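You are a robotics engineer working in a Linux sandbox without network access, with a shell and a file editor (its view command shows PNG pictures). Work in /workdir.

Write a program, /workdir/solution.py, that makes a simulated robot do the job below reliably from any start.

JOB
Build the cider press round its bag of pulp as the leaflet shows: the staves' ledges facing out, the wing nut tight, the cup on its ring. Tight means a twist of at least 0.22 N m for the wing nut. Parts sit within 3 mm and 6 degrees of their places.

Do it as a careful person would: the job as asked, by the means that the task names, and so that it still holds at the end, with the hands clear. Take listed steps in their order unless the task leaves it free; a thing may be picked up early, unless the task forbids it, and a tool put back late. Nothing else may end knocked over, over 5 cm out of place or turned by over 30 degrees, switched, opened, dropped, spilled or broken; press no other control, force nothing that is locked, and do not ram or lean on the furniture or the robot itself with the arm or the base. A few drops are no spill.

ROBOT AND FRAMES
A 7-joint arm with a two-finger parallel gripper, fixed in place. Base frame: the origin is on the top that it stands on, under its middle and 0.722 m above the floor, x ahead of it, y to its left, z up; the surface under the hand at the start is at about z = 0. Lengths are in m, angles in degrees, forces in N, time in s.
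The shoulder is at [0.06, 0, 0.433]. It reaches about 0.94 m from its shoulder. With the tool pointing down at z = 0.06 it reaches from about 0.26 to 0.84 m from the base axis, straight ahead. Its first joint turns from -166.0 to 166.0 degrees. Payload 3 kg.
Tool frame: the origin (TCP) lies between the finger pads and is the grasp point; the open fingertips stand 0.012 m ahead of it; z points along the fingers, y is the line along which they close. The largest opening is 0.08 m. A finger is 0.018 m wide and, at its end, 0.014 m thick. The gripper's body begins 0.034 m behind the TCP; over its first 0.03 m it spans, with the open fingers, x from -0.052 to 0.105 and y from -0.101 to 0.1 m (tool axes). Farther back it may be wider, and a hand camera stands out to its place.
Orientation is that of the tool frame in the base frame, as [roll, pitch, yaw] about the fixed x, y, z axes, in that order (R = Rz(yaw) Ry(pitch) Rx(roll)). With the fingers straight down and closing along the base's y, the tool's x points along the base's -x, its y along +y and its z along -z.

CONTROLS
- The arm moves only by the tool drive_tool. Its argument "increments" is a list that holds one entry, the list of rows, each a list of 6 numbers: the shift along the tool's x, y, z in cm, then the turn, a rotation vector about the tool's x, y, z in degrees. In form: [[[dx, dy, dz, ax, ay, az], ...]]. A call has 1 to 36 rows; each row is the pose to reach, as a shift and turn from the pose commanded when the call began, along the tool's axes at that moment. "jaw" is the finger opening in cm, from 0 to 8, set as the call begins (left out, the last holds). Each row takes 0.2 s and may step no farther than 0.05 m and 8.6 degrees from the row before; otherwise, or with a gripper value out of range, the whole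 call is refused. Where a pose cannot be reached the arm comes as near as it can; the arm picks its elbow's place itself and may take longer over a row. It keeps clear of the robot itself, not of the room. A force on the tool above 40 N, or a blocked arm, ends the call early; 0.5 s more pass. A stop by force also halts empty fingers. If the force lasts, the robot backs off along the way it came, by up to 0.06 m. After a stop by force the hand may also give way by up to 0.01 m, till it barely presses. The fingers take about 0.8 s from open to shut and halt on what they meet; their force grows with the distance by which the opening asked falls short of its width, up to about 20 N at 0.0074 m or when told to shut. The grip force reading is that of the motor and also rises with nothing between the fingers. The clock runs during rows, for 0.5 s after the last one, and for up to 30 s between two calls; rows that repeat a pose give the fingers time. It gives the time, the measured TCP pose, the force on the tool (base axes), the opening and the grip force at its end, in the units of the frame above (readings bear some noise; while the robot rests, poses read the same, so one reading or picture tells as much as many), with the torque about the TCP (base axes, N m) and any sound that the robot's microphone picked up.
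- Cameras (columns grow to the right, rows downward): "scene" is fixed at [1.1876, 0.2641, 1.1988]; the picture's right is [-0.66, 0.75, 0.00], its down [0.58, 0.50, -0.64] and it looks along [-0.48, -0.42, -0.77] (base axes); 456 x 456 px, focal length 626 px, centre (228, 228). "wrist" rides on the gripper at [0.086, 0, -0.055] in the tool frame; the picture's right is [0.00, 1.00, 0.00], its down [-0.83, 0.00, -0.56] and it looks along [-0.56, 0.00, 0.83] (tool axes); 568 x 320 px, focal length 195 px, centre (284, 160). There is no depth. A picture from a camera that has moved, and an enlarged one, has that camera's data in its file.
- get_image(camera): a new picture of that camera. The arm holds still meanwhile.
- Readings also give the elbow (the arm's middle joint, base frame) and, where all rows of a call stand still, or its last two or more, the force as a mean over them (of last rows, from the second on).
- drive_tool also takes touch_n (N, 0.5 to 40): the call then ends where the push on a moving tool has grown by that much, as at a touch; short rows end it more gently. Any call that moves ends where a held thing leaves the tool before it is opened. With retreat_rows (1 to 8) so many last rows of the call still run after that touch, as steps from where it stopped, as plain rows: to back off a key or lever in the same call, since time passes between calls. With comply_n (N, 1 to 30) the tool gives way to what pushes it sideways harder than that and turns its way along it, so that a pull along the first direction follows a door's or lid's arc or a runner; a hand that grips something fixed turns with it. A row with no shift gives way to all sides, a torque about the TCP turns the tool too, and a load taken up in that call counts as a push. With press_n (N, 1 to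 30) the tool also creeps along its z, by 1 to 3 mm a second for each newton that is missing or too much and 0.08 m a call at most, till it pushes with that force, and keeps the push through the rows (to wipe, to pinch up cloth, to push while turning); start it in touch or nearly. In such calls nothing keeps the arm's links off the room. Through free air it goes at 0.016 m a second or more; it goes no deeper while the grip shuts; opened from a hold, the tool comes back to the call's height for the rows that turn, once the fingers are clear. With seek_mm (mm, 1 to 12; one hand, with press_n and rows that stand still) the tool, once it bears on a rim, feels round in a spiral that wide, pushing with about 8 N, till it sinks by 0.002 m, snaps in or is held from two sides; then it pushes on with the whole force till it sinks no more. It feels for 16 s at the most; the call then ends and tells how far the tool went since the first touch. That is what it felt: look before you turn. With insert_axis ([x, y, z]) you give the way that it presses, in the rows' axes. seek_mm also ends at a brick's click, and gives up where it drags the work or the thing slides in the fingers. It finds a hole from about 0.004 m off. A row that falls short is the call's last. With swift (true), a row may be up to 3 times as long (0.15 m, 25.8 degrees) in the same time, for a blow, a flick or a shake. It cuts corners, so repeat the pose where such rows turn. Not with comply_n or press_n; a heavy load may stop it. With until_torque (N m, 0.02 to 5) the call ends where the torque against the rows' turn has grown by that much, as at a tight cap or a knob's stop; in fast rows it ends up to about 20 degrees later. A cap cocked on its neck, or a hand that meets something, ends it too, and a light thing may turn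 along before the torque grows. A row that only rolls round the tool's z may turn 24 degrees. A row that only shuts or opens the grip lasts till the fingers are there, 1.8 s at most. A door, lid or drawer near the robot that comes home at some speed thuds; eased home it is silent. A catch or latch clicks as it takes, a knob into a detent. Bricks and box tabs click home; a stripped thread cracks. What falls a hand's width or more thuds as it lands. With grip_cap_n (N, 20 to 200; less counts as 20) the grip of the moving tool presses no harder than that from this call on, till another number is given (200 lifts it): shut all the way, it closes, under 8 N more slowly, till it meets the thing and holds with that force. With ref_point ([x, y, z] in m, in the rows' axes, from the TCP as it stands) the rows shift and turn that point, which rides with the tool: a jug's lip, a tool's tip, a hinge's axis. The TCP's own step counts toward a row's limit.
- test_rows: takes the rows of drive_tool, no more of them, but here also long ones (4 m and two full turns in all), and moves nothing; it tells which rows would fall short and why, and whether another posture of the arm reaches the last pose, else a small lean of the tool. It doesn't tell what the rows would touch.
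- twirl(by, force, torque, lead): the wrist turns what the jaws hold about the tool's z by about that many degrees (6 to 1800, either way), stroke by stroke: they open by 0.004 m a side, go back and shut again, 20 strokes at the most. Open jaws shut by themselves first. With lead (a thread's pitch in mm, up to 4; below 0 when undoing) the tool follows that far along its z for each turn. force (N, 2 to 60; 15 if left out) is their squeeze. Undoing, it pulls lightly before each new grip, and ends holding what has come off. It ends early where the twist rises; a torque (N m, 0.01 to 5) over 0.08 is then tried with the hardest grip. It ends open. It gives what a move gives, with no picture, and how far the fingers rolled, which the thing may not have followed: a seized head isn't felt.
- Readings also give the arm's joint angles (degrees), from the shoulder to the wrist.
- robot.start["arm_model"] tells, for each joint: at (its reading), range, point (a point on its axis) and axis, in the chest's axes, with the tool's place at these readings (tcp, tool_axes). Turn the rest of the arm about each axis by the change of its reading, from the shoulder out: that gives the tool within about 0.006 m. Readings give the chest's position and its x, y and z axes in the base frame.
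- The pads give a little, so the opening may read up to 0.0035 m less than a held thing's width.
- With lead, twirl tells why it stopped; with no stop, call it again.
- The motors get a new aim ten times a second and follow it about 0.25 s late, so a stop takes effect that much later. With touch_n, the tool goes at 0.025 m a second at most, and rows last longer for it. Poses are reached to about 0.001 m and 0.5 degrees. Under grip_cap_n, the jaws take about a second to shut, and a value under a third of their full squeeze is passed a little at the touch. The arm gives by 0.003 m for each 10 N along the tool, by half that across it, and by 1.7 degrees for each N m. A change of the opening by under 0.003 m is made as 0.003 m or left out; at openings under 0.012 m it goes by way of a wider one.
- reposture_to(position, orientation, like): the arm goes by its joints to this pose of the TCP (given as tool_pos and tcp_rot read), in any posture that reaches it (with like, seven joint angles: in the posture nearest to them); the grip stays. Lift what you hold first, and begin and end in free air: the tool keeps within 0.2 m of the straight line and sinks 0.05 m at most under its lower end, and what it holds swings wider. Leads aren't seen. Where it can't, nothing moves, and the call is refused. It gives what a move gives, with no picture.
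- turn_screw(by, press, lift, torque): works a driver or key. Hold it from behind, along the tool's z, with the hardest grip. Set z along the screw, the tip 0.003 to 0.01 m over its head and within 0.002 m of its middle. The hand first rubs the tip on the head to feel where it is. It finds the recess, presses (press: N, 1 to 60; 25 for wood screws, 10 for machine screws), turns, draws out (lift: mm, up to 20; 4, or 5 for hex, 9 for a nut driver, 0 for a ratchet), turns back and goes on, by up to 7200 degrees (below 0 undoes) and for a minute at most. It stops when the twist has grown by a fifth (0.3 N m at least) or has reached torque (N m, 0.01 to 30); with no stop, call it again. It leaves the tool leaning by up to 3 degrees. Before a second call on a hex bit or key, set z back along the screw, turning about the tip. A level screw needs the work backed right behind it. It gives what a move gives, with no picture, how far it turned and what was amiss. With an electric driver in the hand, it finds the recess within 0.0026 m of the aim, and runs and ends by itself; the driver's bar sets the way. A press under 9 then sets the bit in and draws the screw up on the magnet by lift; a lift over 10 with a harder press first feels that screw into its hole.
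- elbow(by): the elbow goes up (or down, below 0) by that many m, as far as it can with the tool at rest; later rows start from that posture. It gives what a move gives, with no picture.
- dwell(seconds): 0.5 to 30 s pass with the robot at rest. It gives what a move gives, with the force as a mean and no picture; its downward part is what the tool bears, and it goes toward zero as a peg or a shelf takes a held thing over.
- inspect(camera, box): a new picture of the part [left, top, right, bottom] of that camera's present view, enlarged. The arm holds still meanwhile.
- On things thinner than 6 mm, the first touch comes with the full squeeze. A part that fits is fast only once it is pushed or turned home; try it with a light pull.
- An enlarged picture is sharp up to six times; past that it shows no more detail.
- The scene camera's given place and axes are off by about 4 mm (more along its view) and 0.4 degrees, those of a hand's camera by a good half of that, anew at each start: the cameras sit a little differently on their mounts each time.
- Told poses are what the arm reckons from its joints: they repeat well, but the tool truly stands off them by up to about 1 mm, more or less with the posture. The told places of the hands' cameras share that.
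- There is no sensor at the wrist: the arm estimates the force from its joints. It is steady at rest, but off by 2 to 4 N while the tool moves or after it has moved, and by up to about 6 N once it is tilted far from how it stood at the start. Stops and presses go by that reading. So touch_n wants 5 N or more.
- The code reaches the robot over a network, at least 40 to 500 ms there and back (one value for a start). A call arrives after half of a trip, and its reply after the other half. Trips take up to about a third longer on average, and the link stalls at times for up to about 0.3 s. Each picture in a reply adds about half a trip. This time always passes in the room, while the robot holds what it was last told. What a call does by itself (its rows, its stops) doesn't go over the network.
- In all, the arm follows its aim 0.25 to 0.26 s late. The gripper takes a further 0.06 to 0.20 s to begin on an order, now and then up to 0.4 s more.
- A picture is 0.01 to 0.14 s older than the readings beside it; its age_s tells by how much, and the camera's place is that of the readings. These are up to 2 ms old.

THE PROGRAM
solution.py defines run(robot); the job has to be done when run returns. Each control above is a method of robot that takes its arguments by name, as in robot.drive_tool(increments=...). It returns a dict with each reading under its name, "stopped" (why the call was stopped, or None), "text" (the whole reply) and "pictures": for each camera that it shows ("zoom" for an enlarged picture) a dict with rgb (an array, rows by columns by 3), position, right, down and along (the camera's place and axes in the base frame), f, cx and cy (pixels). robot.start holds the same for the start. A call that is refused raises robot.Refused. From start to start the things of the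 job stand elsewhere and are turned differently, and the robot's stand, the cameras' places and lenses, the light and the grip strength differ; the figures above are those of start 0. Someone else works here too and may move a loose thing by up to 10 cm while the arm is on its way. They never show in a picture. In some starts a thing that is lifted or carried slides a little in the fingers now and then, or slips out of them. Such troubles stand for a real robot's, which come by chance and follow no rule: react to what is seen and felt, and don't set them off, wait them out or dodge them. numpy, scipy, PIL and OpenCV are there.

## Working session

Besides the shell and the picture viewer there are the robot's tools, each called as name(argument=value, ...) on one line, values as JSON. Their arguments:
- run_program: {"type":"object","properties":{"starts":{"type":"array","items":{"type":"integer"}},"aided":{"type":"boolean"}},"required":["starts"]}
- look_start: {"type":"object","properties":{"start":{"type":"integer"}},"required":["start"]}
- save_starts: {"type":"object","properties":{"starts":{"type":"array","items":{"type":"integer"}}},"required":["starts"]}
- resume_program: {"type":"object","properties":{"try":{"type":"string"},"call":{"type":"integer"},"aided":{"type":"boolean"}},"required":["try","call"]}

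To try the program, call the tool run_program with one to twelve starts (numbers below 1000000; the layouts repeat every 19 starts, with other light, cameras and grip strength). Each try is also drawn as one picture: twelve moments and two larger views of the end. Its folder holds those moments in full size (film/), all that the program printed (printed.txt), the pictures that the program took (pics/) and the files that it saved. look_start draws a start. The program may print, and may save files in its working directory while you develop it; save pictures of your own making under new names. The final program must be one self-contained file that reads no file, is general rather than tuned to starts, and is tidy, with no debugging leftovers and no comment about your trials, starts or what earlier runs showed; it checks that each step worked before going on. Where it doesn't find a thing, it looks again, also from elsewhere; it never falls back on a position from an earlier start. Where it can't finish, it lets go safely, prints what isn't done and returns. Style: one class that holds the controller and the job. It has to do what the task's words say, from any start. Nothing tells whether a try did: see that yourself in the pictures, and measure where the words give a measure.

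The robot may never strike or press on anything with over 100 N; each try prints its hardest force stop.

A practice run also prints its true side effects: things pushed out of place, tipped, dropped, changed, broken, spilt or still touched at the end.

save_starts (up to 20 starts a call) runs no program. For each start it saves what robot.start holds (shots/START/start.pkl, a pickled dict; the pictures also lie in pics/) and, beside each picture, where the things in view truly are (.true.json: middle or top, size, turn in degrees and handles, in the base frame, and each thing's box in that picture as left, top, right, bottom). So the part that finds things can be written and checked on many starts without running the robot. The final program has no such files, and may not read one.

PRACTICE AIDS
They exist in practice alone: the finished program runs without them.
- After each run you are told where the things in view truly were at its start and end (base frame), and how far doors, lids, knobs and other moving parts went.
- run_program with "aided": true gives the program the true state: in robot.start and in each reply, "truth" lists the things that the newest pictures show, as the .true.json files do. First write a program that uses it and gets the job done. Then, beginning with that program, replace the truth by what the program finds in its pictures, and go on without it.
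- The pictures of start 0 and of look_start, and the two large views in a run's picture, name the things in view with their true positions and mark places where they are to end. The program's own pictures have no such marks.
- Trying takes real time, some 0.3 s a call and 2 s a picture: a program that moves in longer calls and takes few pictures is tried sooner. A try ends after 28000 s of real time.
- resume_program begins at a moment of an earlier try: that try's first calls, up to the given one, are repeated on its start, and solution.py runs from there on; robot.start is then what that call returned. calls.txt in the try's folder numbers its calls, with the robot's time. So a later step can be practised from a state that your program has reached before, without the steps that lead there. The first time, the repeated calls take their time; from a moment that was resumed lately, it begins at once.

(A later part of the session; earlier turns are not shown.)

```bash
cd /workdir && grep EXP runs/013_start14/printed.txt runs/013_start0/printed.txt -h | cut -c1-250; grep -h "line up" runs/013_start14/printed.txt | cut -c10-32 | tr -d '\n'; grep -l zoom runs/013_start*/v00*.pk runs/013_start*/v01*.pk; python3 - <<'E'
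import glob,pickle,cv2,numpy as np
ims=[]
for f in sorted(glob.glob('/workdir/runs/013_start*/v0*.pk')):
    if pickle.load(open(f,'rb'))['tag']=='zoom': ims.append(cv2.resize(np.clip(cv2.imread(f[:-2]+'png')*1.8,0,255).astype(np.uint8),None,fx=1.5,fy=1.5))
cv2.imwrite('/workdir/pics/a.png',np.hstack(ims))
E
```

```text
EXP [0, 0] 18.5:[ 0.3 -0.  18.5] F[ 1. -2.  2.] 17.5:[ 0.3 -0.1 17.5] F[-0. -1.  1.] 16.5:[ 1.  -0.5 16.9] F[-2. -1.  4.] 15.0:[ 1.  -0.4 16.6] F[-3.  0.  7.] 13.5:[ 1.7 -0.4 14. ] F[-1. -0.  1.] 12.0:[ 1.2 -0.3 11.7] F[-0.  0.  3.]
EXP [1.2, 0] 18.5:[-0.   0.1 17.9] F[-0. -0.  3.] 17.5:[-0.2  0.  17.5] F[-0.  0.  4.] 16.5:[ 0.1 -0.2 17.2] F[-1.  1.  5.] 15.0:[ 0.8 -0.  14.2] F[-2. -1.  2.] 13.5:[ 0.1  0.1 13.2] F[1. 3. 1.] 12.0:[ 0.3  0.3 10.8] F[2. 0. 2.]
EXP [-1.2, 0] 18.5:[ 0.5  0.1 18.4] F[-0. -1.  2.] 17.5:[ 0.4  0.  17.3] F[ 1. -1.  2.] 16.5:[ 0.6 -0.2 16.1] F[ 0. -1.  2.] 15.0:[ 0.7  0.2 15.2] F[-0. -1.  1.] 13.5:[ 0.7  0.  14.1] F[0. 1. 2.] 12.0:[ 0.4 -0.5 12.6] F[1. 1. 2.]
EXP [0, 1.2] 18.5:[ 0.5  0.1 18.8] F[-2.  1.  2.] 17.5:[ 0.2  0.1 17.7] F[-2. -1.  2.] 16.5:[ 0.2  0.1 17. ] F[-1.  0.  3.] 15.0:[ 0.5 -0.3 15.9] F[-2. -3.  3.] 13.5:[ 0.3 -0.5 13.6] F[-1. -1.  1.] 12.0:[ 0.4 -0.5 12.6] F[ 0. -1.  2.]
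EXP [0, -1.2] 18.5:[ 0.2  0.3 18.8] F[-2. -1.  1.] 17.5:[ 0.5  0.4 18. ] F[-0.  0.  2.] 16.5:[ 0.5  0.6 17. ] F[1. 1. 2.] 15.0:[ 0.3  0.5 16.8] F[-0.  2.  4.] 13.5:[-0.3  0.8 13.8] F[1. 1. 2.] 12.0:[-0.1  0.1 12.3] F[-0.  2.  2.]
EXP [2, 0] 18.5:[ 0.9 -0.3 18.9] F[-1. -0.  2.] 17.5:[ 0.8 -0.2 18.5] F[-1. -0.  4.] 16.5:[ 0.3 -0.4 18.4] F[ 0. -1.  9.] 15.0:[ 0.1 -0.4 18.4] F[-0. -1. 12.] 13.5:[-0.2 -0.6 18.3] F[ 0.  0. 18.]
EXP [-2, 0] 18.5:[ 0.5 -0.3 18.8] F[-1. -0.  2.] 17.5:[ 0.3 -0.2 17.6] F[-2.  2.  1.] 16.5:[ 1.  -0.1 17.3] F[1. 1. 4.] 15.0:[ 1.4 -0.1 14.4] F[1. 0. 3.] 13.5:[ 0.7 -0.4 13.6] F[3. 0. 4.] 12.0:[ 0.7 -0.5 12.4] F[-1. -0.  4.]
EXP [0, 2] 18.5:[ 0.5  0.1 18.5] F[ 0. -3.  2.] 17.5:[ 0.8 -0.2 17.7] F[-0. -3.  2.] 16.5:[ 0.5 -0.6 16.8] F[-1. -3.  5.] 15.0:[ 0.6 -1.2 14.4] F[0. 1. 3.] 13.5:[ 0.2 -1.1 13. ] F[-0. -2.  2.] 12.0:[ 0.8 -0.7 12.1] F[-1. -2.  2.]
EXP [0, -2] 18.5:[ 0.5 -0.2 18.1] F[-2.  1.  3.] 17.5:[ 0.5 -0.1 18. ] F[-2.  0.  7.] 16.5:[ 0.3  0.1 18. ] F[-2.  0.  9.] 15.0:[ 0.2  0.1 18.3] F[-1.  0. 11.] 13.5:[-0.2  0.1 18.2] F[-1.  2. 17.]
EXP [0, 0] 18.5:[ 0.4 -0.8 19. ] F[-0. -1.  1.] 17.5:[ 0.2 -0.6 18. ] F[-0. -1.  1.] 16.5:[ 0.4 -0.6 16.8] F[ 0. -1.  1.] 15.0:[ 0.4 -0.4 15.6] F[ 0. -2.  1.] 13.5:[ 0.3 -0.3 13.4] F[-0. -2.  2.] 12.0:[ 0.4 -0.7 12.1] F[ 0. -2.  1.]
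EXP [1.2, 0] 18.5:[ 0.1 -0.  18.8] F[ 1. -1. -1.] 17.5:[ 0.2 -0.4 17.3] F[ 0. -1. -0.] 16.5:[-0.1 -0.6 16.4] F[-0. -1.  0.] 15.0:[-0.2 -0.4 15. ] F[ 1. -1.  0.] 13.5:[-0.1 -0.4 13. ] F[ 0. -1.  1.] 12.0:[-0.2 -0.4 11.9] F[ 0. -1.  2.]
EXP [-1.2, 0] 18.5:[-0.3 -0.6 19.1] F[ 4. -1.  0.] 17.5:[-0.  -0.5 18.7] F[ 4. -1.  2.] 16.5:[ 0.3 -0.1 16.1] F[ 4. -1.  1.] 15.0:[-0.1 -0.1 15.2] F[ 3. -0.  1.] 13.5:[ 0.1 -0.3 14.1] F[ 3. -1.  1.] 12.0:[ 0.2 -0.4 11.6] F[ 2. -2.  0.]
EXP [0, 1.2] 18.5:[ 0.3 -0.4 18.7] F[-1. -3.  1.] 17.5:[ 0.2 -0.4 17.9] F[-2. -4.  2.] 16.5:[ 0.2 -0.6 17.6] F[-1. -5.  4.] 15.0:[ 0.1 -0.4 17.5] F[-1. -6.  8.] 13.5:[ 0.2 -0.4 17.4] F[-0. -6. 11.] 12.0:[ 0.1 -0.4 17.3] F[ 0. -7. 17.]
EXP [0, -1.2] 18.5:[ 0.5 -0.4 18.4] F[ 1. -3.  1.] 17.5:[ 0.6 -0.  18.1] F[ 1. -2.  1.] 16.5:[ 0.7  0.3 17.8] F[ 2. -2.  3.] 15.0:[ 0.6  0.4 15.5] F[ 1. -2.  1.] 13.5:[ 0.   0.2 13.3] F[ 1. -2.  1.] 12.0:[ 0.1  0.  12.3] F[ 1. -2.  0.]
EXP [2, 0] 18.5:[-0.1 -0.4 19.1] F[-1. -1.  2.] 17.5:[ 0.6  0.1 18.5] F[-3. -2.  5.] 16.5:[ 0.3 -0.4 17.5] F[-2. -1.  6.] 15.0:[-0.3 -0.3 15.2] F[-0. -1.  3.] 13.5:[ 0.1  0.1 14.2] F[-1. -2.  3.] 12.0:[ 0.2  0.  11.6] F[ 0. -1.  2.]
EXP [-2, 0] 18.5:[ 0.4 -0.  19.1] F[2. 1. 4.] 17.5:[ 0.4 -0.  19.1] F[2. 1. 6.] 16.5:[ 0.4  0.1 19.1] F[ 2. -0.  9.] 15.0:[ 0.3  0.3 19. ] F[ 3. -2. 15.] 13.5:[ 0.1  0.5 19. ] F[ 3. -2. 18.]
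EXP [0, 2] 18.5:[-0.  -0.8 18.6] F[ 1. -2.  0.] 17.5:[ 0.  -1.1 18. ] F[ 1. -3.  2.] 16.5:[ 0.2 -1.  17.8] F[ 0. -3.  4.] 15.0:[ 0.3 -1.3 17.3] F[ 1. -5.  8.] 13.5:[ 0.5 -1.2 17.2] F[ 2. -6. 14.] 12.0:[ 0.1 -1.2 11.9] F[ 1. -3.  2.]
EXP [0, -2] 18.5:[ 0.3 -0.3 19.1] F[ 1. -2.  3.] 17.5:[ 0.3 -0.2 19.1] F[ 1. -2.  4.] 16.5:[ 0.3 -0.  19. ] F[ 1. -2.  7.] 15.0:[ 0.4  0.5 18.7] F[ 2. -3. 13.] 13.5:[ 0.4  0.9 18.3] F[ 2. -2. 17.]
 [-0.87 -0.58 -0.39] [- [-0.28  0.55 -0.37] [0 [-0.14 -0.02 -0.13] [- [0.23 1.54 0.34] [ 0.2 [-0.29  0.39 -0.18] [  [ 0.52 -0.44 -0.37] [- [-0.03  0.01  0.98] [- [ 0.81  1.41 -0.81] [  [0.37 0.15 0.08] [ 0.1 [-0.61  0.11  0.77] [- [-0.43 -0.03 -0.98] [- [ 0.24 -0.58  0.83] [  [-0.27  0.76 -0.68] [- [ 0.1  -0.36 -0.1 ] [  [-0.24  0.5   0.57] [- [ 0.1  -0.11 -0.28] [  [0.24 0.75 0.04] [ 0.0 [-0.13 -0.48  0.16] [- [ 0.58  0.04 -0.05] [  [ 0.48 -0.09  0.02] [  [-1.4  -0.67 -0.01] [- [ 0.2  -0.06 -0.01] [- [-0.4  -0.87 -0.  ] [- [-0.63 -0.03 -0.05] [- [ 0.15 -0.17  0.06] [  [-0.47  0.71 -0.23] [  [ 0.47  0.06 -0.08] [  [-0.48 -0.08 -0.14] [- [ 0.76 -0.52  0.55] [- [-0.07  0.19 -0.39] [ runs/013_start0/v010.pk
runs/013_start14/v010.pk
```

View /workdir/pics/a.png

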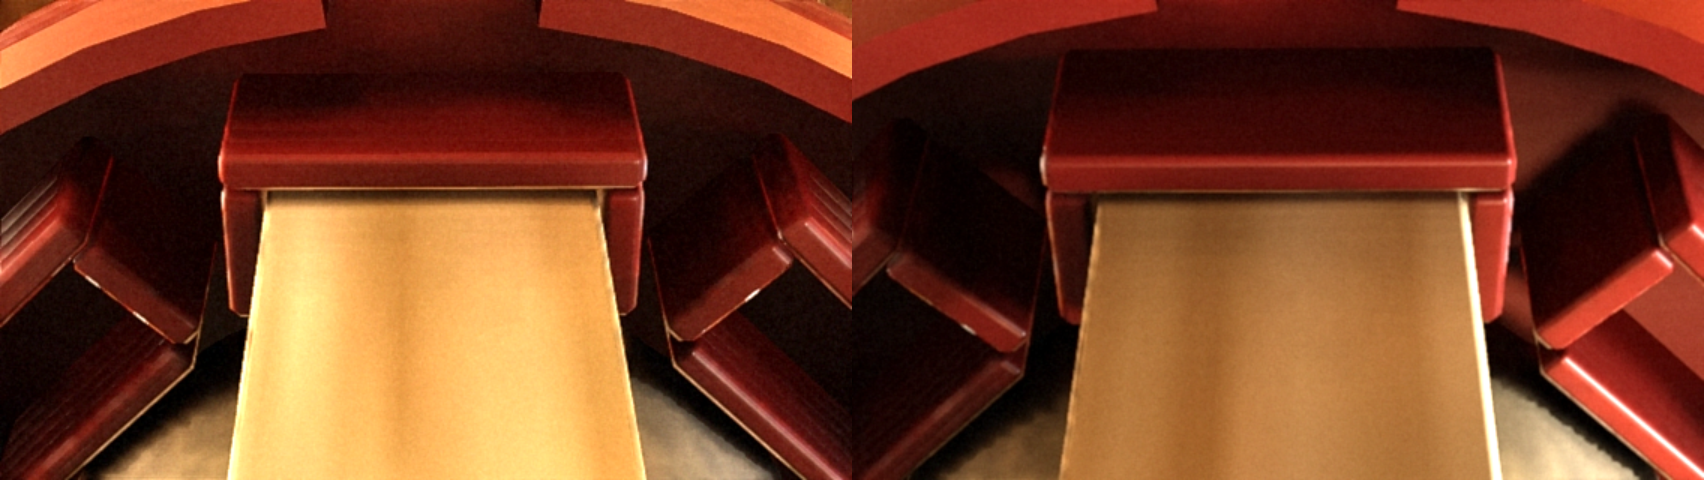

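```bash
cd /workdir && export OMP_NUM_THREADS=1 OPENBLAS_NUM_THREADS=1 && cat > dev/t_last4.py <<'E'
import sys; sys.path.insert(0,'/workdir/dev')
from t_why2 import *
c,th,seat=setup(14,7); cl=c.clutter(th); at=c.stand.pose@seat.pose
R=[]
for g in pinches(np.eye(4),31.8,[(-6.5,6.5,0,83),(-6.5,1.7,83,103)],(4,5.5,7,8.5,10,11.5),(66,72,78,84,90,95,99),range(-30,61,10)):
    tool=at@g.pose; pts=cl.data[cl.query_ball_point(tool[:3,3],.25)]
    if not clears_part('stave',g): continue
    r=min(c.hand_room(tool,.0358,pts,70),*[c.hand_room(shift(z=h)@tool,.0318,pts) for h in (.01,.023,.05,.08)])
    if r>.001: R.append((g.cost,r*1e3,g.pose[0,3]*1e3,g.pose[2,3]*1e3,np.degrees(np.arcsin(-g.pose[0,2])),g.pose[0,0]<0))
for r in sorted(R):
    if r[0]<4.5 and (r[1]>1.7 or not r[5]): print('cost %.1f room %.1f x %.1f z %.0f tilt %.0f flipped %d'%r)
E
python3 dev/t_last4.py | head -70
```

```text
Traceback (most recent call last):
  File "/workdir/dev/t_last4.py", line 7, in <module>
    if not clears_part('stave',g): continue
           ~~~~~~~~~~~^^^^^^^^^^^
  File "/tmp/_cat.py", line 636, in clears_part
    if grip.clear is None:
       ^^^^^^^^^^
AttributeError: 'types.SimpleNamespace' object has no attribute 'clear'
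```

```bash
cd /workdir && export OMP_NUM_THREADS=1 OPENBLAS_NUM_THREADS=1 && sed -i 's/    tool=at@g.pose; pts/    g.clear=None; tool=at@g.pose; pts/' dev/t_last4.py && python3 dev/t_last4.py | head -60 | paste - - 
```

```text
cost 1.4 room 1.5 x 5.5 z 90 tilt -0 flipped 0	cost 1.5 room 2.2 x 7.0 z 90 tilt -0 flipped 0
cost 1.5 room 1.7 x 7.0 z 72 tilt 10 flipped 0	cost 1.6 room 1.6 x 7.0 z 90 tilt 10 flipped 0
cost 1.6 room 1.4 x 8.5 z 72 tilt 20 flipped 0	cost 1.6 room 1.4 x 8.5 z 66 tilt 20 flipped 0
cost 1.6 room 2.0 x 8.5 z 72 tilt 10 flipped 0	cost 1.7 room 1.9 x 7.0 z 78 tilt 10 flipped 0
cost 1.7 room 1.5 x 5.5 z 95 tilt -0 flipped 0	cost 1.7 room 1.9 x 7.0 z 78 tilt -0 flipped 0
cost 1.7 room 2.7 x 10.0 z 72 tilt 10 flipped 0	cost 1.8 room 1.9 x 10.0 z 66 tilt 20 flipped 0
cost 1.8 room 2.1 x 10.0 z 72 tilt 20 flipped 0	cost 1.8 room 2.2 x 7.0 z 84 tilt -0 flipped 0
cost 1.8 room 1.2 x 10.0 z 66 tilt 60 flipped 0	cost 1.9 room 3.4 x 11.5 z 72 tilt 10 flipped 0
cost 1.9 room 3.0 x 8.5 z 78 tilt -0 flipped 0	cost 1.9 room 1.9 x 7.0 z 84 tilt 10 flipped 0
cost 2.0 room 1.5 x 10.0 z 72 tilt 30 flipped 0	cost 2.0 room 1.7 x 10.0 z 66 tilt 30 flipped 0
cost 2.0 room 2.4 x 8.5 z 78 tilt 10 flipped 0	cost 2.1 room 1.1 x 10.0 z 66 tilt 40 flipped 0
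cost 2.1 room 1.6 x 8.5 z 78 tilt 20 flipped 0	cost 2.2 room 3.6 x 10.0 z 78 tilt -0 flipped 0
cost 2.2 room 1.7 x 11.5 z 72 tilt 60 flipped 0	cost 2.2 room 1.7 x 11.5 z 72 tilt 60 flipped 1
cost 2.2 room 2.0 x 11.5 z 66 tilt 60 flipped 0	cost 2.2 room 2.0 x 11.5 z 66 tilt 60 flipped 1
cost 2.3 room 2.5 x 10.0 z 78 tilt 10 flipped 0	cost 2.3 room 1.9 x 11.5 z 78 tilt 60 flipped 0
cost 2.3 room 1.9 x 11.5 z 78 tilt 60 flipped 1	cost 2.3 room 2.6 x 11.5 z 72 tilt 20 flipped 0
cost 2.3 room 2.7 x 11.5 z 66 tilt 20 flipped 0	cost 2.5 room 2.6 x 10.0 z 78 tilt 20 flipped 0
cost 2.5 room 1.8 x 5.5 z 99 tilt -0 flipped 1	cost 2.5 room 1.8 x 5.5 z 99 tilt -0 flipped 0
cost 2.5 room 1.5 x 10.0 z 78 tilt 30 flipped 0	cost 2.5 room 3.0 x 8.5 z 84 tilt -0 flipped 0
cost 2.6 room 1.7 x 11.5 z 84 tilt 60 flipped 0	cost 2.8 room 1.7 x 11.5 z 72 tilt 50 flipped 1
cost 2.8 room 2.0 x 11.5 z 66 tilt 50 flipped 0	cost 2.8 room 1.7 x 11.5 z 72 tilt 50 flipped 0
cost 2.8 room 2.0 x 11.5 z 66 tilt 50 flipped 1	cost 2.9 room 1.7 x 11.5 z 78 tilt 50 flipped 0
cost 2.9 room 2.7 x 11.5 z 78 tilt 20 flipped 0	cost 2.9 room 2.4 x 11.5 z 72 tilt 30 flipped 1
cost 2.9 room 1.9 x 11.5 z 66 tilt 30 flipped 0	cost 2.9 room 1.9 x 11.5 z 66 tilt 30 flipped 1
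cost 2.9 room 2.4 x 11.5 z 72 tilt 30 flipped 0	cost 3.0 room 2.1 x 11.5 z 66 tilt 40 flipped 1
cost 3.0 room 2.1 x 11.5 z 72 tilt 40 flipped 1	cost 3.0 room 2.1 x 11.5 z 66 tilt 40 flipped 0
cost 3.0 room 2.1 x 11.5 z 72 tilt 40 flipped 0	cost 3.1 room 2.7 x 8.5 z 84 tilt 10 flipped 0
cost 3.1 room 2.7 x 11.5 z 78 tilt 30 flipped 0	cost 3.1 room 2.7 x 11.5 z 78 tilt 30 flipped 1
cost 3.1 room 1.9 x 11.5 z 78 tilt 40 flipped 0	cost 3.1 room 1.9 x 11.5 z 78 tilt 40 flipped 1
cost 3.3 room 1.9 x 8.5 z 84 tilt 20 flipped 0	cost 3.4 room 1.1 x 10.0 z 84 tilt 40 flipped 0
```

```bash
cd /workdir && export OMP_NUM_THREADS=1 OPENBLAS_NUM_THREADS=1 && cat > dev/t_last4.py <<'E'
import sys; sys.path.insert(0,'/workdir/dev')
from t_why2 import *
def table(idx,grips,name,play=.002,top=24):
    c,th,seat=setup(14,idx); cl=c.clutter(th); at=c.stand.pose@seat.pose; R=[]
    for g in grips:
        g.clear=None; tool=at@g.pose; pts=cl.data[cl.query_ball_point(tool[:3,3],.25)]
        if not clears_part(name,g): continue
        r=min(c.hand_room(tool,g.width+2*play,pts,70),*[c.hand_room(shift(z=h)@tool,g.width,pts) for h in (.01,.023,.05)])
        if r>.0005: R.append((g.cost+.004/r,g.cost,r*1e3,*(g.pose[:3,3]*1e3),tilt(tool),g.pose[2,0]))
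    print(name,len(R))
    for r in sorted(R)[:top]: print('%.1f cost %.1f room %.1f tcp %.1f %.1f %.1f tilt %.0f cam up %.1f'%r)
table(10,pinches(shift(26)@turn(Z,90),14,[(-35.5,35.5,11,28)],np.arange(14,40,2),np.arange(24,38,1.5),range(-60,61,10)),'half plate',top=40)
table(10,pinches(shift(26),71,[(-7,7,11,28)],np.arange(-12,13,3),np.arange(24,38,1.5),range(-60,61,10)),'half plate',top=10)
table(13,round_pinches(56,12,(11,13.5,15),(0,30,60,90),lambda *a:1),'disc',top=10)
E
python3 dev/t_last4.py | paste - -
```

```text
half plate 104	4.5 cost 2.3 room 1.8 tcp 26.0 20.0 34.5 tilt 20 cam up -0.3
4.5 cost 2.3 room 1.8 tcp 26.0 20.0 34.5 tilt 20 cam up 0.3	4.5 cost 2.0 room 1.6 tcp 26.0 20.0 33.0 tilt 20 cam up 0.3
4.5 cost 2.0 room 1.6 tcp 26.0 20.0 33.0 tilt 20 cam up -0.3	5.0 cost 2.0 room 1.4 tcp 26.0 22.0 31.5 tilt 60 cam up 0.9
5.0 cost 2.0 room 1.4 tcp 26.0 22.0 31.5 tilt 60 cam up -0.9	5.0 cost 2.1 room 1.4 tcp 26.0 22.0 31.5 tilt 50 cam up 0.8
5.0 cost 2.1 room 1.4 tcp 26.0 22.0 31.5 tilt 50 cam up -0.8	5.1 cost 1.6 room 1.2 tcp 26.0 20.0 30.0 tilt 30 cam up -0.5
5.1 cost 1.6 room 1.2 tcp 26.0 20.0 30.0 tilt 30 cam up 0.5	5.1 cost 2.8 room 1.7 tcp 26.0 22.0 33.0 tilt 40 cam up 0.6
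5.1 cost 2.8 room 1.7 tcp 26.0 22.0 33.0 tilt 40 cam up -0.6	5.1 cost 3.0 room 1.9 tcp 26.0 22.0 33.0 tilt 50 cam up -0.8
5.1 cost 3.0 room 1.9 tcp 26.0 22.0 33.0 tilt 50 cam up 0.8	5.2 cost 3.1 room 1.9 tcp 26.0 22.0 34.5 tilt 30 cam up 0.5
5.2 cost 3.1 room 1.9 tcp 26.0 22.0 34.5 tilt 30 cam up -0.5	5.3 cost 2.9 room 1.7 tcp 26.0 24.0 33.0 tilt 60 cam up -0.9
5.3 cost 2.9 room 1.7 tcp 26.0 24.0 33.0 tilt 60 cam up 0.9	5.5 cost 2.9 room 1.5 tcp 26.0 22.0 33.0 tilt 60 cam up -0.9
5.5 cost 2.9 room 1.5 tcp 26.0 22.0 33.0 tilt 60 cam up 0.9	5.6 cost 1.8 room 1.1 tcp 26.0 20.0 31.5 tilt 20 cam up 0.3
5.6 cost 1.8 room 1.1 tcp 26.0 20.0 31.5 tilt 20 cam up -0.3	5.7 cost 2.2 room 1.2 tcp 26.0 22.0 33.0 tilt 30 cam up 0.5
5.7 cost 2.2 room 1.2 tcp 26.0 22.0 33.0 tilt 30 cam up -0.5	5.8 cost 2.0 room 1.1 tcp 26.0 22.0 31.5 tilt 40 cam up -0.6
5.8 cost 2.0 room 1.1 tcp 26.0 22.0 31.5 tilt 40 cam up 0.6	6.2 cost 3.0 room 1.2 tcp 26.0 24.0 33.0 tilt 50 cam up -0.8
6.2 cost 3.0 room 1.2 tcp 26.0 24.0 33.0 tilt 50 cam up 0.8	6.3 cost 1.3 room 0.8 tcp 26.0 18.0 27.0 tilt 30 cam up -0.5
6.3 cost 1.3 room 0.8 tcp 26.0 18.0 27.0 tilt 30 cam up 0.5	6.4 cost 1.4 room 0.8 tcp 26.0 18.0 27.0 tilt 20 cam up 0.3
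6.4 cost 1.4 room 0.8 tcp 26.0 18.0 27.0 tilt 20 cam up -0.3	6.5 cost 2.2 room 0.9 tcp 26.0 20.0 33.0 tilt 30 cam up -0.5
6.5 cost 2.2 room 0.9 tcp 26.0 20.0 33.0 tilt 30 cam up 0.5	6.5 cost 1.5 room 0.8 tcp 26.0 18.0 28.5 tilt 30 cam up -0.5
6.5 cost 1.5 room 0.8 tcp 26.0 18.0 28.5 tilt 30 cam up 0.5	6.5 cost 3.1 room 1.2 tcp 26.0 20.0 34.5 tilt 30 cam up -0.5
6.5 cost 3.1 room 1.2 tcp 26.0 20.0 34.5 tilt 30 cam up 0.5	6.5 cost 1.5 room 0.8 tcp 26.0 18.0 28.5 tilt 20 cam up -0.3
6.5 cost 1.5 room 0.8 tcp 26.0 18.0 28.5 tilt 20 cam up 0.3	half plate 6
5.3 cost 2.8 room 1.6 tcp 17.0 0.0 27.0 tilt 20 cam up 0.3	7.8 cost 3.9 room 1.0 tcp 20.0 0.0 30.0 tilt 40 cam up -0.6
7.8 cost 3.9 room 1.0 tcp 20.0 0.0 30.0 tilt 40 cam up 0.6	9.3 cost 3.5 room 0.7 tcp 20.0 0.0 30.0 tilt 30 cam up 0.5
9.3 cost 3.5 room 0.7 tcp 20.0 0.0 30.0 tilt 30 cam up -0.5	9.3 cost 2.8 room 0.6 tcp 17.0 0.0 27.0 tilt 20 cam up -0.3
disc 104	5.7 cost 3.8 room 2.1 tcp 0.0 0.0 11.0 tilt 40 cam up -0.6
5.7 cost 3.8 room 2.1 tcp 0.0 0.0 11.0 tilt 40 cam up -0.6	5.7 cost 3.8 room 2.1 tcp 0.0 0.0 11.0 tilt 40 cam up 0.6
5.7 cost 3.8 room 2.1 tcp 0.0 0.0 11.0 tilt 40 cam up 0.6	5.8 cost 4.7 room 3.7 tcp 0.0 0.0 13.5 tilt 20 cam up -0.3
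5.8 cost 4.7 room 3.7 tcp 0.0 0.0 13.5 tilt 20 cam up 0.3	5.8 cost 4.7 room 3.7 tcp 0.0 0.0 13.5 tilt 20 cam up 0.3
5.8 cost 4.7 room 3.7 tcp 0.0 0.0 13.5 tilt 20 cam up -0.3	5.8 cost 4.9 room 4.1 tcp 0.0 0.0 13.5 tilt 30 cam up -0.5
5.8 cost 4.9 room 4.1 tcp 0.0 0.0 13.5 tilt 30 cam up 0.5	
```

```bash
cd /workdir && export OMP_NUM_THREADS=1 OPENBLAS_NUM_THREADS=1 && python3 - <<'E'
p='dev/p4b_grips.py'; s=open(p).read()
a=s.index('def pinches('); b=s.index('def clears_part')
s=s[:a]+'''def pinches(frame, width, faces, xs, zs, tilts, final=()):
    """Grips that close along the frame's y on faces (x0, x1, z0, z1), with the TCP at each x and z.

    The hand leans by the tilt toward the frame's x. Only at the final tilts may it put a part in its seat.
    """
    grips, faces = [], np.array(faces)[:, None]
    frame = pose(frame[:3, 3] * MM, frame[:3, :3])
    for tilt, roll in product(tilts, (0, 180)):
        axes = turn(Y, tilt) @ turn(X, 180) @ turn(Z, roll)
        for x, z in product(xs, zs):
            pad = (carry(axes, PAD_POINTS) + (x, 0, z))[:, [0, 2]]
            contact = pad[((pad >= faces[..., [0, 2]]) & (pad < faces[..., [1, 3]])).all(2).any(0)]
            firmness = np.linalg.norm(contact.std(0)) if len(contact) > 5 else 0
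            if firmness > 2 and len(contact) > 7 * min(np.ptp(faces[0, 0, :2]), 7):
                grips.append(Record(pose=frame @ shift(x * MM, 0, z * MM) @ axes, width=width * MM,
                                    contact=carry(frame, MM * np.insert(contact.mean(0), 1, 0)),
                                    final=tilt in final, cost=(7 / firmness) ** 2 / (1 + (width > 45))))
    return grips


def round_pinches(width, height, zs, yaws, final=()):
    return [grip for yaw in yaws for grip in pinches(turn(Z, yaw), width, [(-0.5, 0.5, 0, height)], [0], zs, FROM_ABOVE, final)]


@lru_cache(maxsize=None)
def grips_for(name):
    """All grips on a part, the firmest and best balanced first."""
    if name == "stave":
        side, back = [(-6.5, 6.5, 0, 83), (-6.5, 1.7, 83, 103)], [(-15.9, 15.9, 0, 83)]
        grips = [*pinches(np.eye(4), 31.8, side, (-2, 1.5, 7), (90, 97), FROM_ABOVE, range(0, 51)),
                 *pinches(np.eye(4), 31.8, side, (8.5, 10, 11.5), (72, 78), range(0, 61, 10), range(0, 51)),
                 *pinches(np.eye(4), 31.8, side, (-9.5, -7, 0, 7, 9.5), (70, 50, 25), ALL_ROUND, range(0, 51)),
                 *pinches(shift(-2.4) @ turn(Z, 90), 8.2, [(-15.9, 15.9, 83, 101)], (-8, 0, 8), (97, 101), ALL_ROUND),
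                 *pinches(turn(Z, 90), 13, back, (-10, 0, 10), (70, 50, 25), ALL_ROUND)]
    elif name == "hoop":
        grips = [*[grip for yaw in (0, 180) for grip in
                   pinches(turn(Z, yaw), 14, [(68.5, 90, 0, 16)], (80, 83), (14, 17), FROM_ABOVE, range(-30, 31))],
                 *[grip for yaw in (30, 60, 90, 120, 150) for side in (0, 180) for grip in
                   pinches(turn(Z, yaw + side) @ shift(66.9) @ turn(Z, 90), 3.2, [(-9, 9, 0, 16)], [0], (14, 17), (-20, 0, 20))]]
    elif name == "half plate":
        rib, across = [(-35.5, 35.5, 11, 28)], shift(26) @ turn(Z, 90)
        grips = [*pinches(across, 14, rib, (-22, -20, 20, 22), (30, 31.5, 33, 34.5), FROM_ABOVE, FROM_ABOVE),
                 *pinches(across, 14, rib, (-28, 0, 28), (25, 28), FROM_ABOVE),
                 *pinches(shift(26), 71, [(-7, 7, 11, 28)], [0], (25, 28), FROM_ABOVE)]
    elif name == "block":
        grips = pinches(np.eye(4), 20, [(-43, 43, 0, 20)], (-34, -26, -20, 0, 20, 26, 34), (15, 18, 21), FROM_ABOVE, FROM_ABOVE)
    elif name == "disc":
        grips = round_pinches(56, 12, (13.5, 15, 16.5), range(0, 180, 20), range(-40, 41))
    elif name == "cup":
        grips = round_pinches(50, 36, (26, 32, 38), range(0, 180, 10), FROM_ABOVE)
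    else:
        grips = [*round_pinches(30, 26, (16, 20), [0], [0]), *round_pinches(30, 26, (16, 20), (-25, 25))]
    middle = SHAPES[name].core.mean(0)
    for grip in grips:
        grip.cost += np.linalg.norm(grip.contact - middle) / 0.05
        grip.clear = None
    return sorted(grips, key=lambda grip: grip.cost)


'''+s[b:]
s=s.replace('''def seat(name, yaw, place, way, symmetry):
    """Where a part belongs in the stand's frame, and the way there as offsets from that place."""''','''def seat(name, yaw, place, symmetry, *ways):
    """Where a part belongs in the stand's frame, and the ways there as offsets from that place."""''')
s=s.replace("way=[at(offset) for offset in way],","ways=[[at(offset) for offset in [*way, 0]] for way in ways],")
a=s.index('LEAFLET = ['); b=s.index('def site(')
s=s[:a]+'''LEAFLET = [
    *[seat("stave", yaw, (60.7, 0, 65.5), 360, [(3, 0, 112), (0, 0, 22)], [(22, 0, 45), (0, 0, 22)])
      for yaw in (0, 90, 180, 270, 45, 135, 225, 315)],
    seat("hoop", 0, (0, 0, 148.5), 180, [(0, 0, 90), (0, 0, 28)]),
    *[seat("half plate", yaw, (0.8, 0, 147), 360, [(4, 0, 60), (0.4, 0, 29)]) for yaw in (0, 180)],
    *[seat("block", yaw, (0, 19, 175), 180, [(0, 4, 55), (0, 0, 7)]) for yaw in (0, 180)],
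    seat("disc", 0, (0, 0, 195), 20, [(0, 0, 60), (0, 0, 32)]),
    seat("wing nut", 0, (0, 0, 220), 30, [(0, 0, 40), (0, 0, 7)]),
    seat("cup", 0, (117, 0, 15.8), 10, [(45, 0, 70), (32, 0, 4), (0, 0, 4)],
         *[[(20, side * 75, 70), (8, side * 45, 4), (0, 0, 4)] for side in (1, -1)]),
]


'''+s[b:]
open(p,'w').write(s)
E
cat > dev/p7_plan.py <<'E'

    # ------------------------------------------------------------ choosing grips

    def station(self, name, ways, grip, clutter, seated):
        """How the hand can serve a part at the end of one of its ways: come or go open, go or come loaded."""
        tool = ways[0][-1] @ grip.pose
        if tool[2, 2] > -0.45 or not clears_part(name, grip):
            return None
        points = clutter.data[clutter.query_ball_point(tool[:3, 3] - 0.07 * tool[:3, 2], 0.25)]
        least, options = self.caution * (1.3 if seated else 2.5) * MM, []
        for play in (0.002, 0.004) if seated else (0.0035, 0.006, 0.01):
            opening = min(grip.width + 2 * play, 0.08)
            room = self.hand_room(tool, opening, points, 70)
            if room < least:
                break
            options.append((0.006 / room + (0.002 if seated else 0.006) / play, opening, room))
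        if not options or not len(self.postures(tool)):
            return None
        cost, opening, room = min(options)
        cost += 2 * (1 + tool[2, 2]) + 2 * (seated and name == "stave" and grip.pose[0, 0] < 0)
        for rank, way in enumerate(ways):
            parts = [twisted(a, twist_between(a, b) * share) for a, b in zip(way, way[1:]) for share in (0, 0.4, 0.7, 0.9)]
            if any(self.hand_room(at @ grip.pose, grip.width, points) < least for at in parts):
                continue
            if name != "cup" and seated or self.lifts_clear(name, parts, way[-1], clutter):
                for back in (0.1, 0.06):
                    joints = self.reach(clutter, tool @ shift(z=-back), tool, *[at @ grip.pose for at in way[-2::-1]])
                    if joints is not None:
                        cost += self.strain(joints).max() + 0.3 * rank + 5 * (0.1 - back)
                        return Record(way=way, opening=opening, room=room, back=back, joints=joints, cost=cost)
        return None

    def reach(self, clutter, *tools):
        """The easiest postures that take the tool through those poses, from the first in free air."""
        if self.air(tools[0][None], clutter)[0] > -0.004:
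            joints = self.postures(*tools)
            for row in joints[:len(joints) * 3 // 4 + 1:len(joints) // 16 + 1]:
                if self.arm_room(row, clutter).min() > 0.01 * self.caution:
                    return row
        return None

    def lifts_clear(self, name, poses, rest, clutter):
        skin = thinned(SHAPES[name].skin, 0.008)
        skin = skin[carry(rest, skin)[:, 2] > carry(rest, skin)[:, 2].min() + 0.005]
        gaps = [clutter.query(carry(at, skin), distance_upper_bound=0.01)[0].min() for at in [*poses, rest]]
        return min(gaps) >= min(gaps[-1] - MM, 0.004)

    def ways_to(self, at, grip):
        """Ways by which a loose part can come down to that pose, or be lifted from it."""
        back = -(at @ grip.pose)[:3, 2] * (X + Y)
        raised = [[shift(z=height) @ at, at] for height in (0.13, 0.07)]
        return raised + [[pose(0.1 * back + 0.09 * Z) @ at, pose(0.05 * back + 0.012 * Z) @ at, shift(z=0.008) @ at, at]]

    def served(self, name, site, grip, clutter):
        key = (site.pose @ grip.pose + 1).round(4).tobytes()
        if key not in site.stations:
            site.stations[key] = self.station(name, site.ways or self.ways_to(site.pose, grip), grip, clutter, bool(site.seat))
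        return site.stations[key]

    def best_move(self, name, start, goals, clutter):
        """The best grip and ways to take a part from its start to one of the goals."""
        best, tried = None, 0
        for grip in grips_for(name):
            if best and (tried > 30 or grip.cost + 2 > best.cost):
                break
            if goals[0].seat and not grip.final:
                continue
            pick = self.served(name, start, grip, clutter)
            for goal in goals if pick else ():
                if best and grip.cost + pick.cost + 0.9 > best.cost:
                    break
                drop = self.served(name, goal, grip, clutter)
                if drop and (not best or grip.cost + pick.cost + drop.cost < best.cost):
                    best = Record(grip=grip, pick=pick, drop=drop, goal=goal, cost=grip.cost + pick.cost + drop.cost)
            tried += bool(pick and best)
        return best

    def chain(self, name, start, levels, clutter):
        """The first of the moves that take a part through one site of each level, with the cost of the worst."""
        stages = levels[0]
        while stages:
            move = self.best_move(name, start, stages, clutter)
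            if not move or len(levels) == 1:
                return move
            after = self.chain(name, move.goal, levels[1:], clutter)
            if after and after.pick.cost < 5:
                move.cost = max(move.cost, after.cost)
                return move
            stages = [stage for stage in stages if stage.stations is not move.goal.stations]
        return None

    def free_spot(self, thing, clutter):
        """A level, handy place with room all round, to set a part down and grip it anew."""
        spots = lattice(self.mat.pose @ shift(0, 0.07), 0.45, 0.3, 0.02).reshape(-1, 3)
        border = 0.1 if thing.name == "hoop" else 0.06
        spots = spots[ground(self.mat, spots, border) == ground(self.mat, spots, -border)]
        spots[:, 2] = ground(self.mat, spots)
        room = np.minimum(cKDTree(clutter.data[:, :2]).query(spots[:, :2])[0], 0.15)
        reach = np.linalg.norm((spots - SHOULDER)[:, :2], axis=1)
        return spots[np.argmax(room - 3 * (reach - 0.52) ** 2 + self.random.normal(0, 0.004, len(spots)))]

    def stages(self, thing, seat, spot, attitude):
        """Sites for the part at that spot, at all turns."""
        rest, stations = resting(thing.shape, attitude), {}
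        if thing.name in ROUND and abs(attitude[2, 2]) > 0.7:
            return [site(pose(spot) @ rest @ twin, stations=stations) for twin in seat.twins]
        return [site(pose(spot) @ turn(Z, yaw) @ rest) for yaw in range(0, 360, 30)]

    def plan(self, things, seat):
        """The next move toward filling the seat, and the part that it is for.

        A part goes straight to the seat if it can, else by way of a free spot, else it is first pushed clear.
        """
        name = seat.name
        for self.caution in (1.0, 0.6, 0.3):
            stations, clutter = {}, self.clutter(*things)
            seats = [site(self.stand.pose @ seat.pose @ twin, [[self.stand.pose @ at @ twin for at in way] for way in seat.ways],
                          seat, stations) for twin in seat.twins]
            easiest = min((grip.cost + drop.cost for grip in grips_for(name) if grip.final for goal in seats[:6]
                           for drop in [self.served(name, goal, grip, clutter)] if drop), default=None)
            if easiest is None:
                continue
            starts = [(thing, site(thing.pose), self.clutter(thing)) for thing in things]
            options = []
            for depth in (0, 1, 1, 2):
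                for thing, start, clutter in starts:
                    spot, attitudes = self.free_spot(thing, clutter), [squared(thing.pose), UPRIGHT][2 - depth:]
                    levels = [self.stages(thing, seat, spot, attitude) for attitude in attitudes]
                    move = self.chain(name, start, [*levels, seats], clutter)
                    if move:
                        move.thing, move.cost = thing, move.cost + 2.5 * depth
                        options.append(move)
                        if move.cost < easiest + 5 + 2.5 * depth:
                            return min(options, key=lambda option: option.cost)
            if options:
                return min(options, key=lambda option: option.cost)
            for thing, _, clutter in starts:
                move = self.plan_push(thing, clutter)
                if move:
                    return move
        return None

    def pushers(self, thing, way):
        """Poses of the shut hand just behind a part that is to be pushed that way."""
        skin = carry(thing.pose, thing.shape.skin)
        hand, middle = hand_shape(0), middle_of(thing)
        for yaw, tilt in product((0, 90, 180, 270), (0, -15, 15, -30, 30, -45, 45)):
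            tool = turn(Z, bearing(way) + yaw) @ turn(Y, tilt) @ turn(X, 180)
            tips = carry(tool, hand.corners[hand.corners[:, 2] > 0])
            tool = pose((middle - tips.mean(0)) * (X + Y) + Z * (skin[:, 2].min() + 0.003 - tips[:, 2].min())) @ tool
            for back in np.arange(0.014, 0.09, 0.002):
                behind = pose(-back * way) @ tool
                if depth_in(hand, carry(inverse(behind), skin)).min() > 0.003:
                    if depth_in(hand_shape(0, 70), carry(inverse(behind), skin)).min() > 0.002:
                        yield behind
                    break

    def plan_push(self, thing, clutter):
        """A push with shut fingers that brings a cramped part to where it can be gripped."""
        level, best = squared(thing.pose), None
        along = bearing(level[:3, np.abs(level[2, :3]).argmin()])
        for way in map(heading, along + np.arange(0, 360, 30 if thing.name in ROUND else 90)):
            tools = [(tool, room) for tool in self.pushers(thing, way)
                     for room in [self.hand_room(tool, 0, clutter.data, 70)] if room > 0.0025 * self.caution]
            for distance in (0.04, 0.06, 0.09, 0.12) if tools else ():
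                path = [pose(d * way) @ thing.pose for d in np.arange(0, distance + MM, 0.01)]
                heights = [ground(self.mat, carry(at, thing.shape.corners)).max() for at in path]
                if max(heights) > heights[0] or not self.lifts_clear(thing.name, path, path[0], clutter):
                    break
                end = make_thing(thing.name, shift(z=heights[-1] - heights[0]) @ path[-1])
                picks = (self.served(thing.name, site(end.pose), grip, clutter) for grip in grips_for(thing.name)[::3])
                if on_brink(end, self.mat) or not any(pick and pick.cost < 4 for pick in picks):
                    continue
                for tool, room in tools:
                    line = [pose(d * way) @ tool for d in np.linspace(0, distance + 0.003, 5)]
                    room = min(room, *[self.hand_room(at, 0, clutter.data, 70) for at in line])
                    joints = self.reach(clutter, tool @ shift(z=-0.08), tool, line[-1]) if room > 0.002 else None
                    if joints is not None:
                        cost = 0.01 / room + self.strain(joints).max() + 4 * (1 + tool[2, 2]) + 15 * distance
                        if not best or cost < best.cost:
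                            best = Record(thing=thing, goal=None, tool=tool, end=end.pose, joints=joints, cost=cost,
                                          stroke=(distance + 0.003) * way)
                break
        return best
E
sed -i 's/^ALL_ROUND, FROM_ABOVE = \(.*\)/ALL_ROUND, FROM_ABOVE = \1\nROUND = ("disc", "cup")/' dev/p4b_grips.py
sed -i 's/^        self.mat = self.stand = None/        self.caution = 1.0\n&/' dev/p6_control.py
cat > dev/t_plan.py <<'E'
import sys; sys.path.insert(0,'/workdir/dev')
from devlib import *
G=load(*ALL); globals().update(G)
V='-v' in sys.argv
def tilt(T): return angle(T[:3,2],-Z)
def go(c,J):
    cl=c.clutter()
    for k,b in enumerate(c.detours(c.joints,J)):
        if c.way_is_free([c.joints,*b,J],cl): break
    else: k=999
    if V and k>9: print('   route',k,c.joints.round(),J.round(),c.freedom(np.array([c.joints,J]),cl))
    c.joints=J; return '' if k<10 else '[r%d]'%k
def dry(s,shake=None):
    st=pickle.load(open(f'shots/{s}/start.pkl','rb')); c=CiderPress(Record(start=st))
    F=[make_thing(*x) for x in pickle.load(open('data/found%d.pk'%s,'rb'))]
    c.things+=F; c.mat=F[-1]; c.stand=F[0]; t0=time.time(); out=[]
    if shake: shake(c)
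    c.joints=c.raised(c.joints,.1)
    for n,seat in enumerate(LEAFLET):
        txt=''; th=None
        for k in range(5):
            t1=time.time(); cand=c.choices(seat,th); m=c.plan(cand,seat)
            if not m: th=cand[0]; txt+='FAIL%s'%th.pose[:3,3].round(2); break
            th=m.thing
            if c.caution<1: txt+='!%.1f'%c.caution
            if not m.goal:
                txt+='P'+go(c,m.joints[0]); c.joints=m.joints[0]; th.pose=m.end
                if V: print(seat.name,'PUSH',m.stroke.round(3),'tilt %.0f cost %.1f'%(tilt(m.tool),m.cost),m.joints[1].round(),'%.1fs'%(time.time()-t1))
                continue
            d='%.0f/%.0f c%.1f+%.1f+%.1f r%.0f/%.1f'%(tilt(th.pose@m.grip.pose),tilt(m.goal.pose@m.grip.pose),m.grip.cost,m.pick.cost,m.drop.cost,m.pick.room*1e3,m.drop.room*1e3)
            if V: print(seat.name,'seat' if m.goal.seat else 'STAGE',d,'tcp',(m.grip.pose[:3,3]*1e3).round(),'open',m.pick.opening,m.drop.opening,m.pick.joints[1].round(),m.drop.joints[1].round(),'%.1fs'%(time.time()-t1))
            txt+=go(c,m.pick.joints[0]); c.joints=m.pick.joints[-1]; c.held=th; c.hold=inverse(m.grip.pose); txt+=go(c,m.drop.joints[-1]); c.held=None; c.joints=m.drop.joints[0]
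            th.pose=m.goal.pose; txt+=('>' if not m.goal.seat else '.')+('(%.0f)'%m.pick.cost if m.pick.cost>5 else '')+('{%.0f}'%m.drop.cost if m.drop.cost>7 else '')
            if m.goal.seat: break
        th.pose=c.stand.pose@seat.pose@shift(*c.random.normal(0,.0004,2)); th.seat=seat; out.append(seat.name[:2]+txt)
    print(s,'%.0fs'%(time.time()-t0),*out,flush=True)
if __name__=='__main__':
    for s in [int(a) for a in sys.argv[1:] if a!='-v']: dry(s)
E
python3 - <<'E'
p='/workdir/dev/p8_job.py'; s=open(p).read()
s=s.replace('''    def fit_part(self, seat):''','''    def choices(self, seat, last):
        """The loose parts that would do for a seat: the one last handled first, then the farthest."""
        return sorted((t for t in self.loose() if t.name == seat.name),
                      key=lambda t: (t is not last, -np.linalg.norm(t.pose[:2, 3])))

    def fit_part(self, seat):''')
open(p,'w').write(s)
E
cat > tools/plan_all.sh <<'E'
#!/bin/bash
cd /workdir; export OMP_NUM_THREADS=1 OPENBLAS_NUM_THREADS=1
printf '%s\n' ${@:-$(seq 0 18)} | timeout 570 xargs -P2 -n1 python3 dev/t_plan.py 2>&1 | sort -n
E
chmod +x tools/plan_all.sh; python3 dev/t_plan.py -v 13
```

```text
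stave seat 20/20 c1.4+1.0+1.6 r20/6.1 tcp [ 2.  0. 90.] open 0.0518 0.0398 [ 78.  71.   6.  59.  15.  38. -60.] [  23.   18.   18.  141.   13.   38. -150.] 6.2s
stave seat 10/10 c1.7+1.0+1.8 r17/9.0 tcp [ 8.  0. 72.] open 0.0518 0.0398 [  83.   66.   -0.   65.   -1.   59. -186.] [  26.   23.   28.  141.  -33.   31. -186.] 4.3s
stave seat 20/20 c1.4+2.5+3.2 r4/6.1 tcp [ 2.  0. 90.] open 0.043800000000000006 0.0398 [ 85.  54. -22.  95.  -4.  34.  96.] [105.  25. -24. 142. 143. -16. -60.] 6.9s
   route 17 [ 84.  38. -21.  99. -11.  45.  96.] [104.  16. -20. 144. 143. -24. -60.] [0.02961166 0.01711112]
stave seat 20/20 c1.7+1.1+2.6 r18/7.4 tcp [ 8.  0. 72.] open 0.0518 0.0398 [  60.   51.   13.  100.   20.   29. -102.] [ -18.   28.   38.  148. -145.   -4.   72.] 4.6s
   route 11 [100.  14. -17. 144. 142. -26. -60.] [  57.   38.   13.  106.   19.   37. -102.] [0.02532816 0.05282816]
stave seat 10/10 c1.9+0.9+3.4 r20/2.6 tcp [10.  0. 72.] open 0.0518 0.0358 [ 85.  48.  -2. 108.   4.  15.   0.] [  46.   21.    3.  139.   -0.   30. -174.] 2.7s
   route 11 [ -43.    7.   60.  153. -142.  -22.   72.] [ 87.  32.  -3. 117.   4.  21.   0.] [0.05291003 0.04923048]
stave seat 10/10 c1.9+0.9+4.4 r20/2.8 tcp [10.  0. 72.] open 0.0518 0.0358 [ 67.  44.  -6. 114. -15.  18.  72.] [  -5.   33.   59.  147.  -71.   41. -198.] 4.8s
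stave seat 10/10 c2.0+1.2+4.4 r10/3.2 tcp [12.  0. 72.] open 0.0518 0.0358 [  43.   44.    4.  109.    2.   36. -156.] [  65.   17.   -2.  149.  151.   -6. -132.] 3.4s
   route 999 [  43.   28.    4.  113.    3.   48. -156.] [  44.    7.   21.  154.  151.  -12. -132.] [0.06958575 0.01635998]
stave seat 0/0 c1.8+1.9+4.9 r5/2.1 tcp [ 7.  0. 90.] open 0.0518 0.0358 [  71.   28.    1.  142.   -4.    9. -114.] [-44.  40.  70. 152. -75.  39. -42.] 4.8s
   route 136 [  22.    7.   42.  152.  150.  -16. -132.] [  65.   11.    8.  146.   -4.   23. -114.] [0.01247517 0.05071929]
hoop seat 9/10 c3.3+0.9+1.6 r20/7.5 tcp [83.  0. 17.] open 0.034 0.022 [ 67.  65.  -0.  81.   5.  25. -12.] [  26.   15.   15.  144.    6.   29. -144.] 2.0s
half plate seat 20/20 c2.5+2.5+5.2 r15/1.3 tcp [26. 20. 33.] open 0.034 0.022 [  14.   39.  -25.  148. -144.    8.   48.] [ 64.  13. -11. 142. -13.  42. -24.] 4.4s
block seat 10/10 c1.7+1.4+3.6 r20/2.7 tcp [20.  0. 18.] open 0.04 0.028 [ 34.  45. -24. 141. 137.  14.  90.] [-34.  33.  74. 148. -42.  39.  78.] 8.1s
disc STAGE 30/30 c3.9+7.2+1.8 r7/6.2 tcp [ 0.  0. 16.] open 0.076 0.076 [ -18.   39.   -3.  166.  -34.    6. -156.] [  88.   51.    2.  108.    4.   51. -174.] 6.3s
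disc seat 0/0 c3.0+1.5+4.9 r6/1.7 tcp [ 0.  0. 14.] open 0.076 0.064 [ 91.  46.   0. 129.  -1.   5. -48.] [133. -56. -93. 153. -75.  58. -78.] 4.2s
wing nut seat 0/0 c1.9+2.1+1.8 r12/13.0 tcp [ 0.  0. 16.] open 0.05 0.038 [ 13.  43.   5. 132. 144.  -6. -12.] [ 130.  -64.  -87.  153.  -75.   68. -138.] 0.6s
13 189s st. st. st[r17]. st[r11]. st[r11]. st. st[r999]. st[r136]. ho. ha. haFAIL[0.22 0.17 0.01] bl. blFAIL[0.16 0.28 0.01] di>(7). wi. cuFAIL[0.29 0.01 0.01]
```

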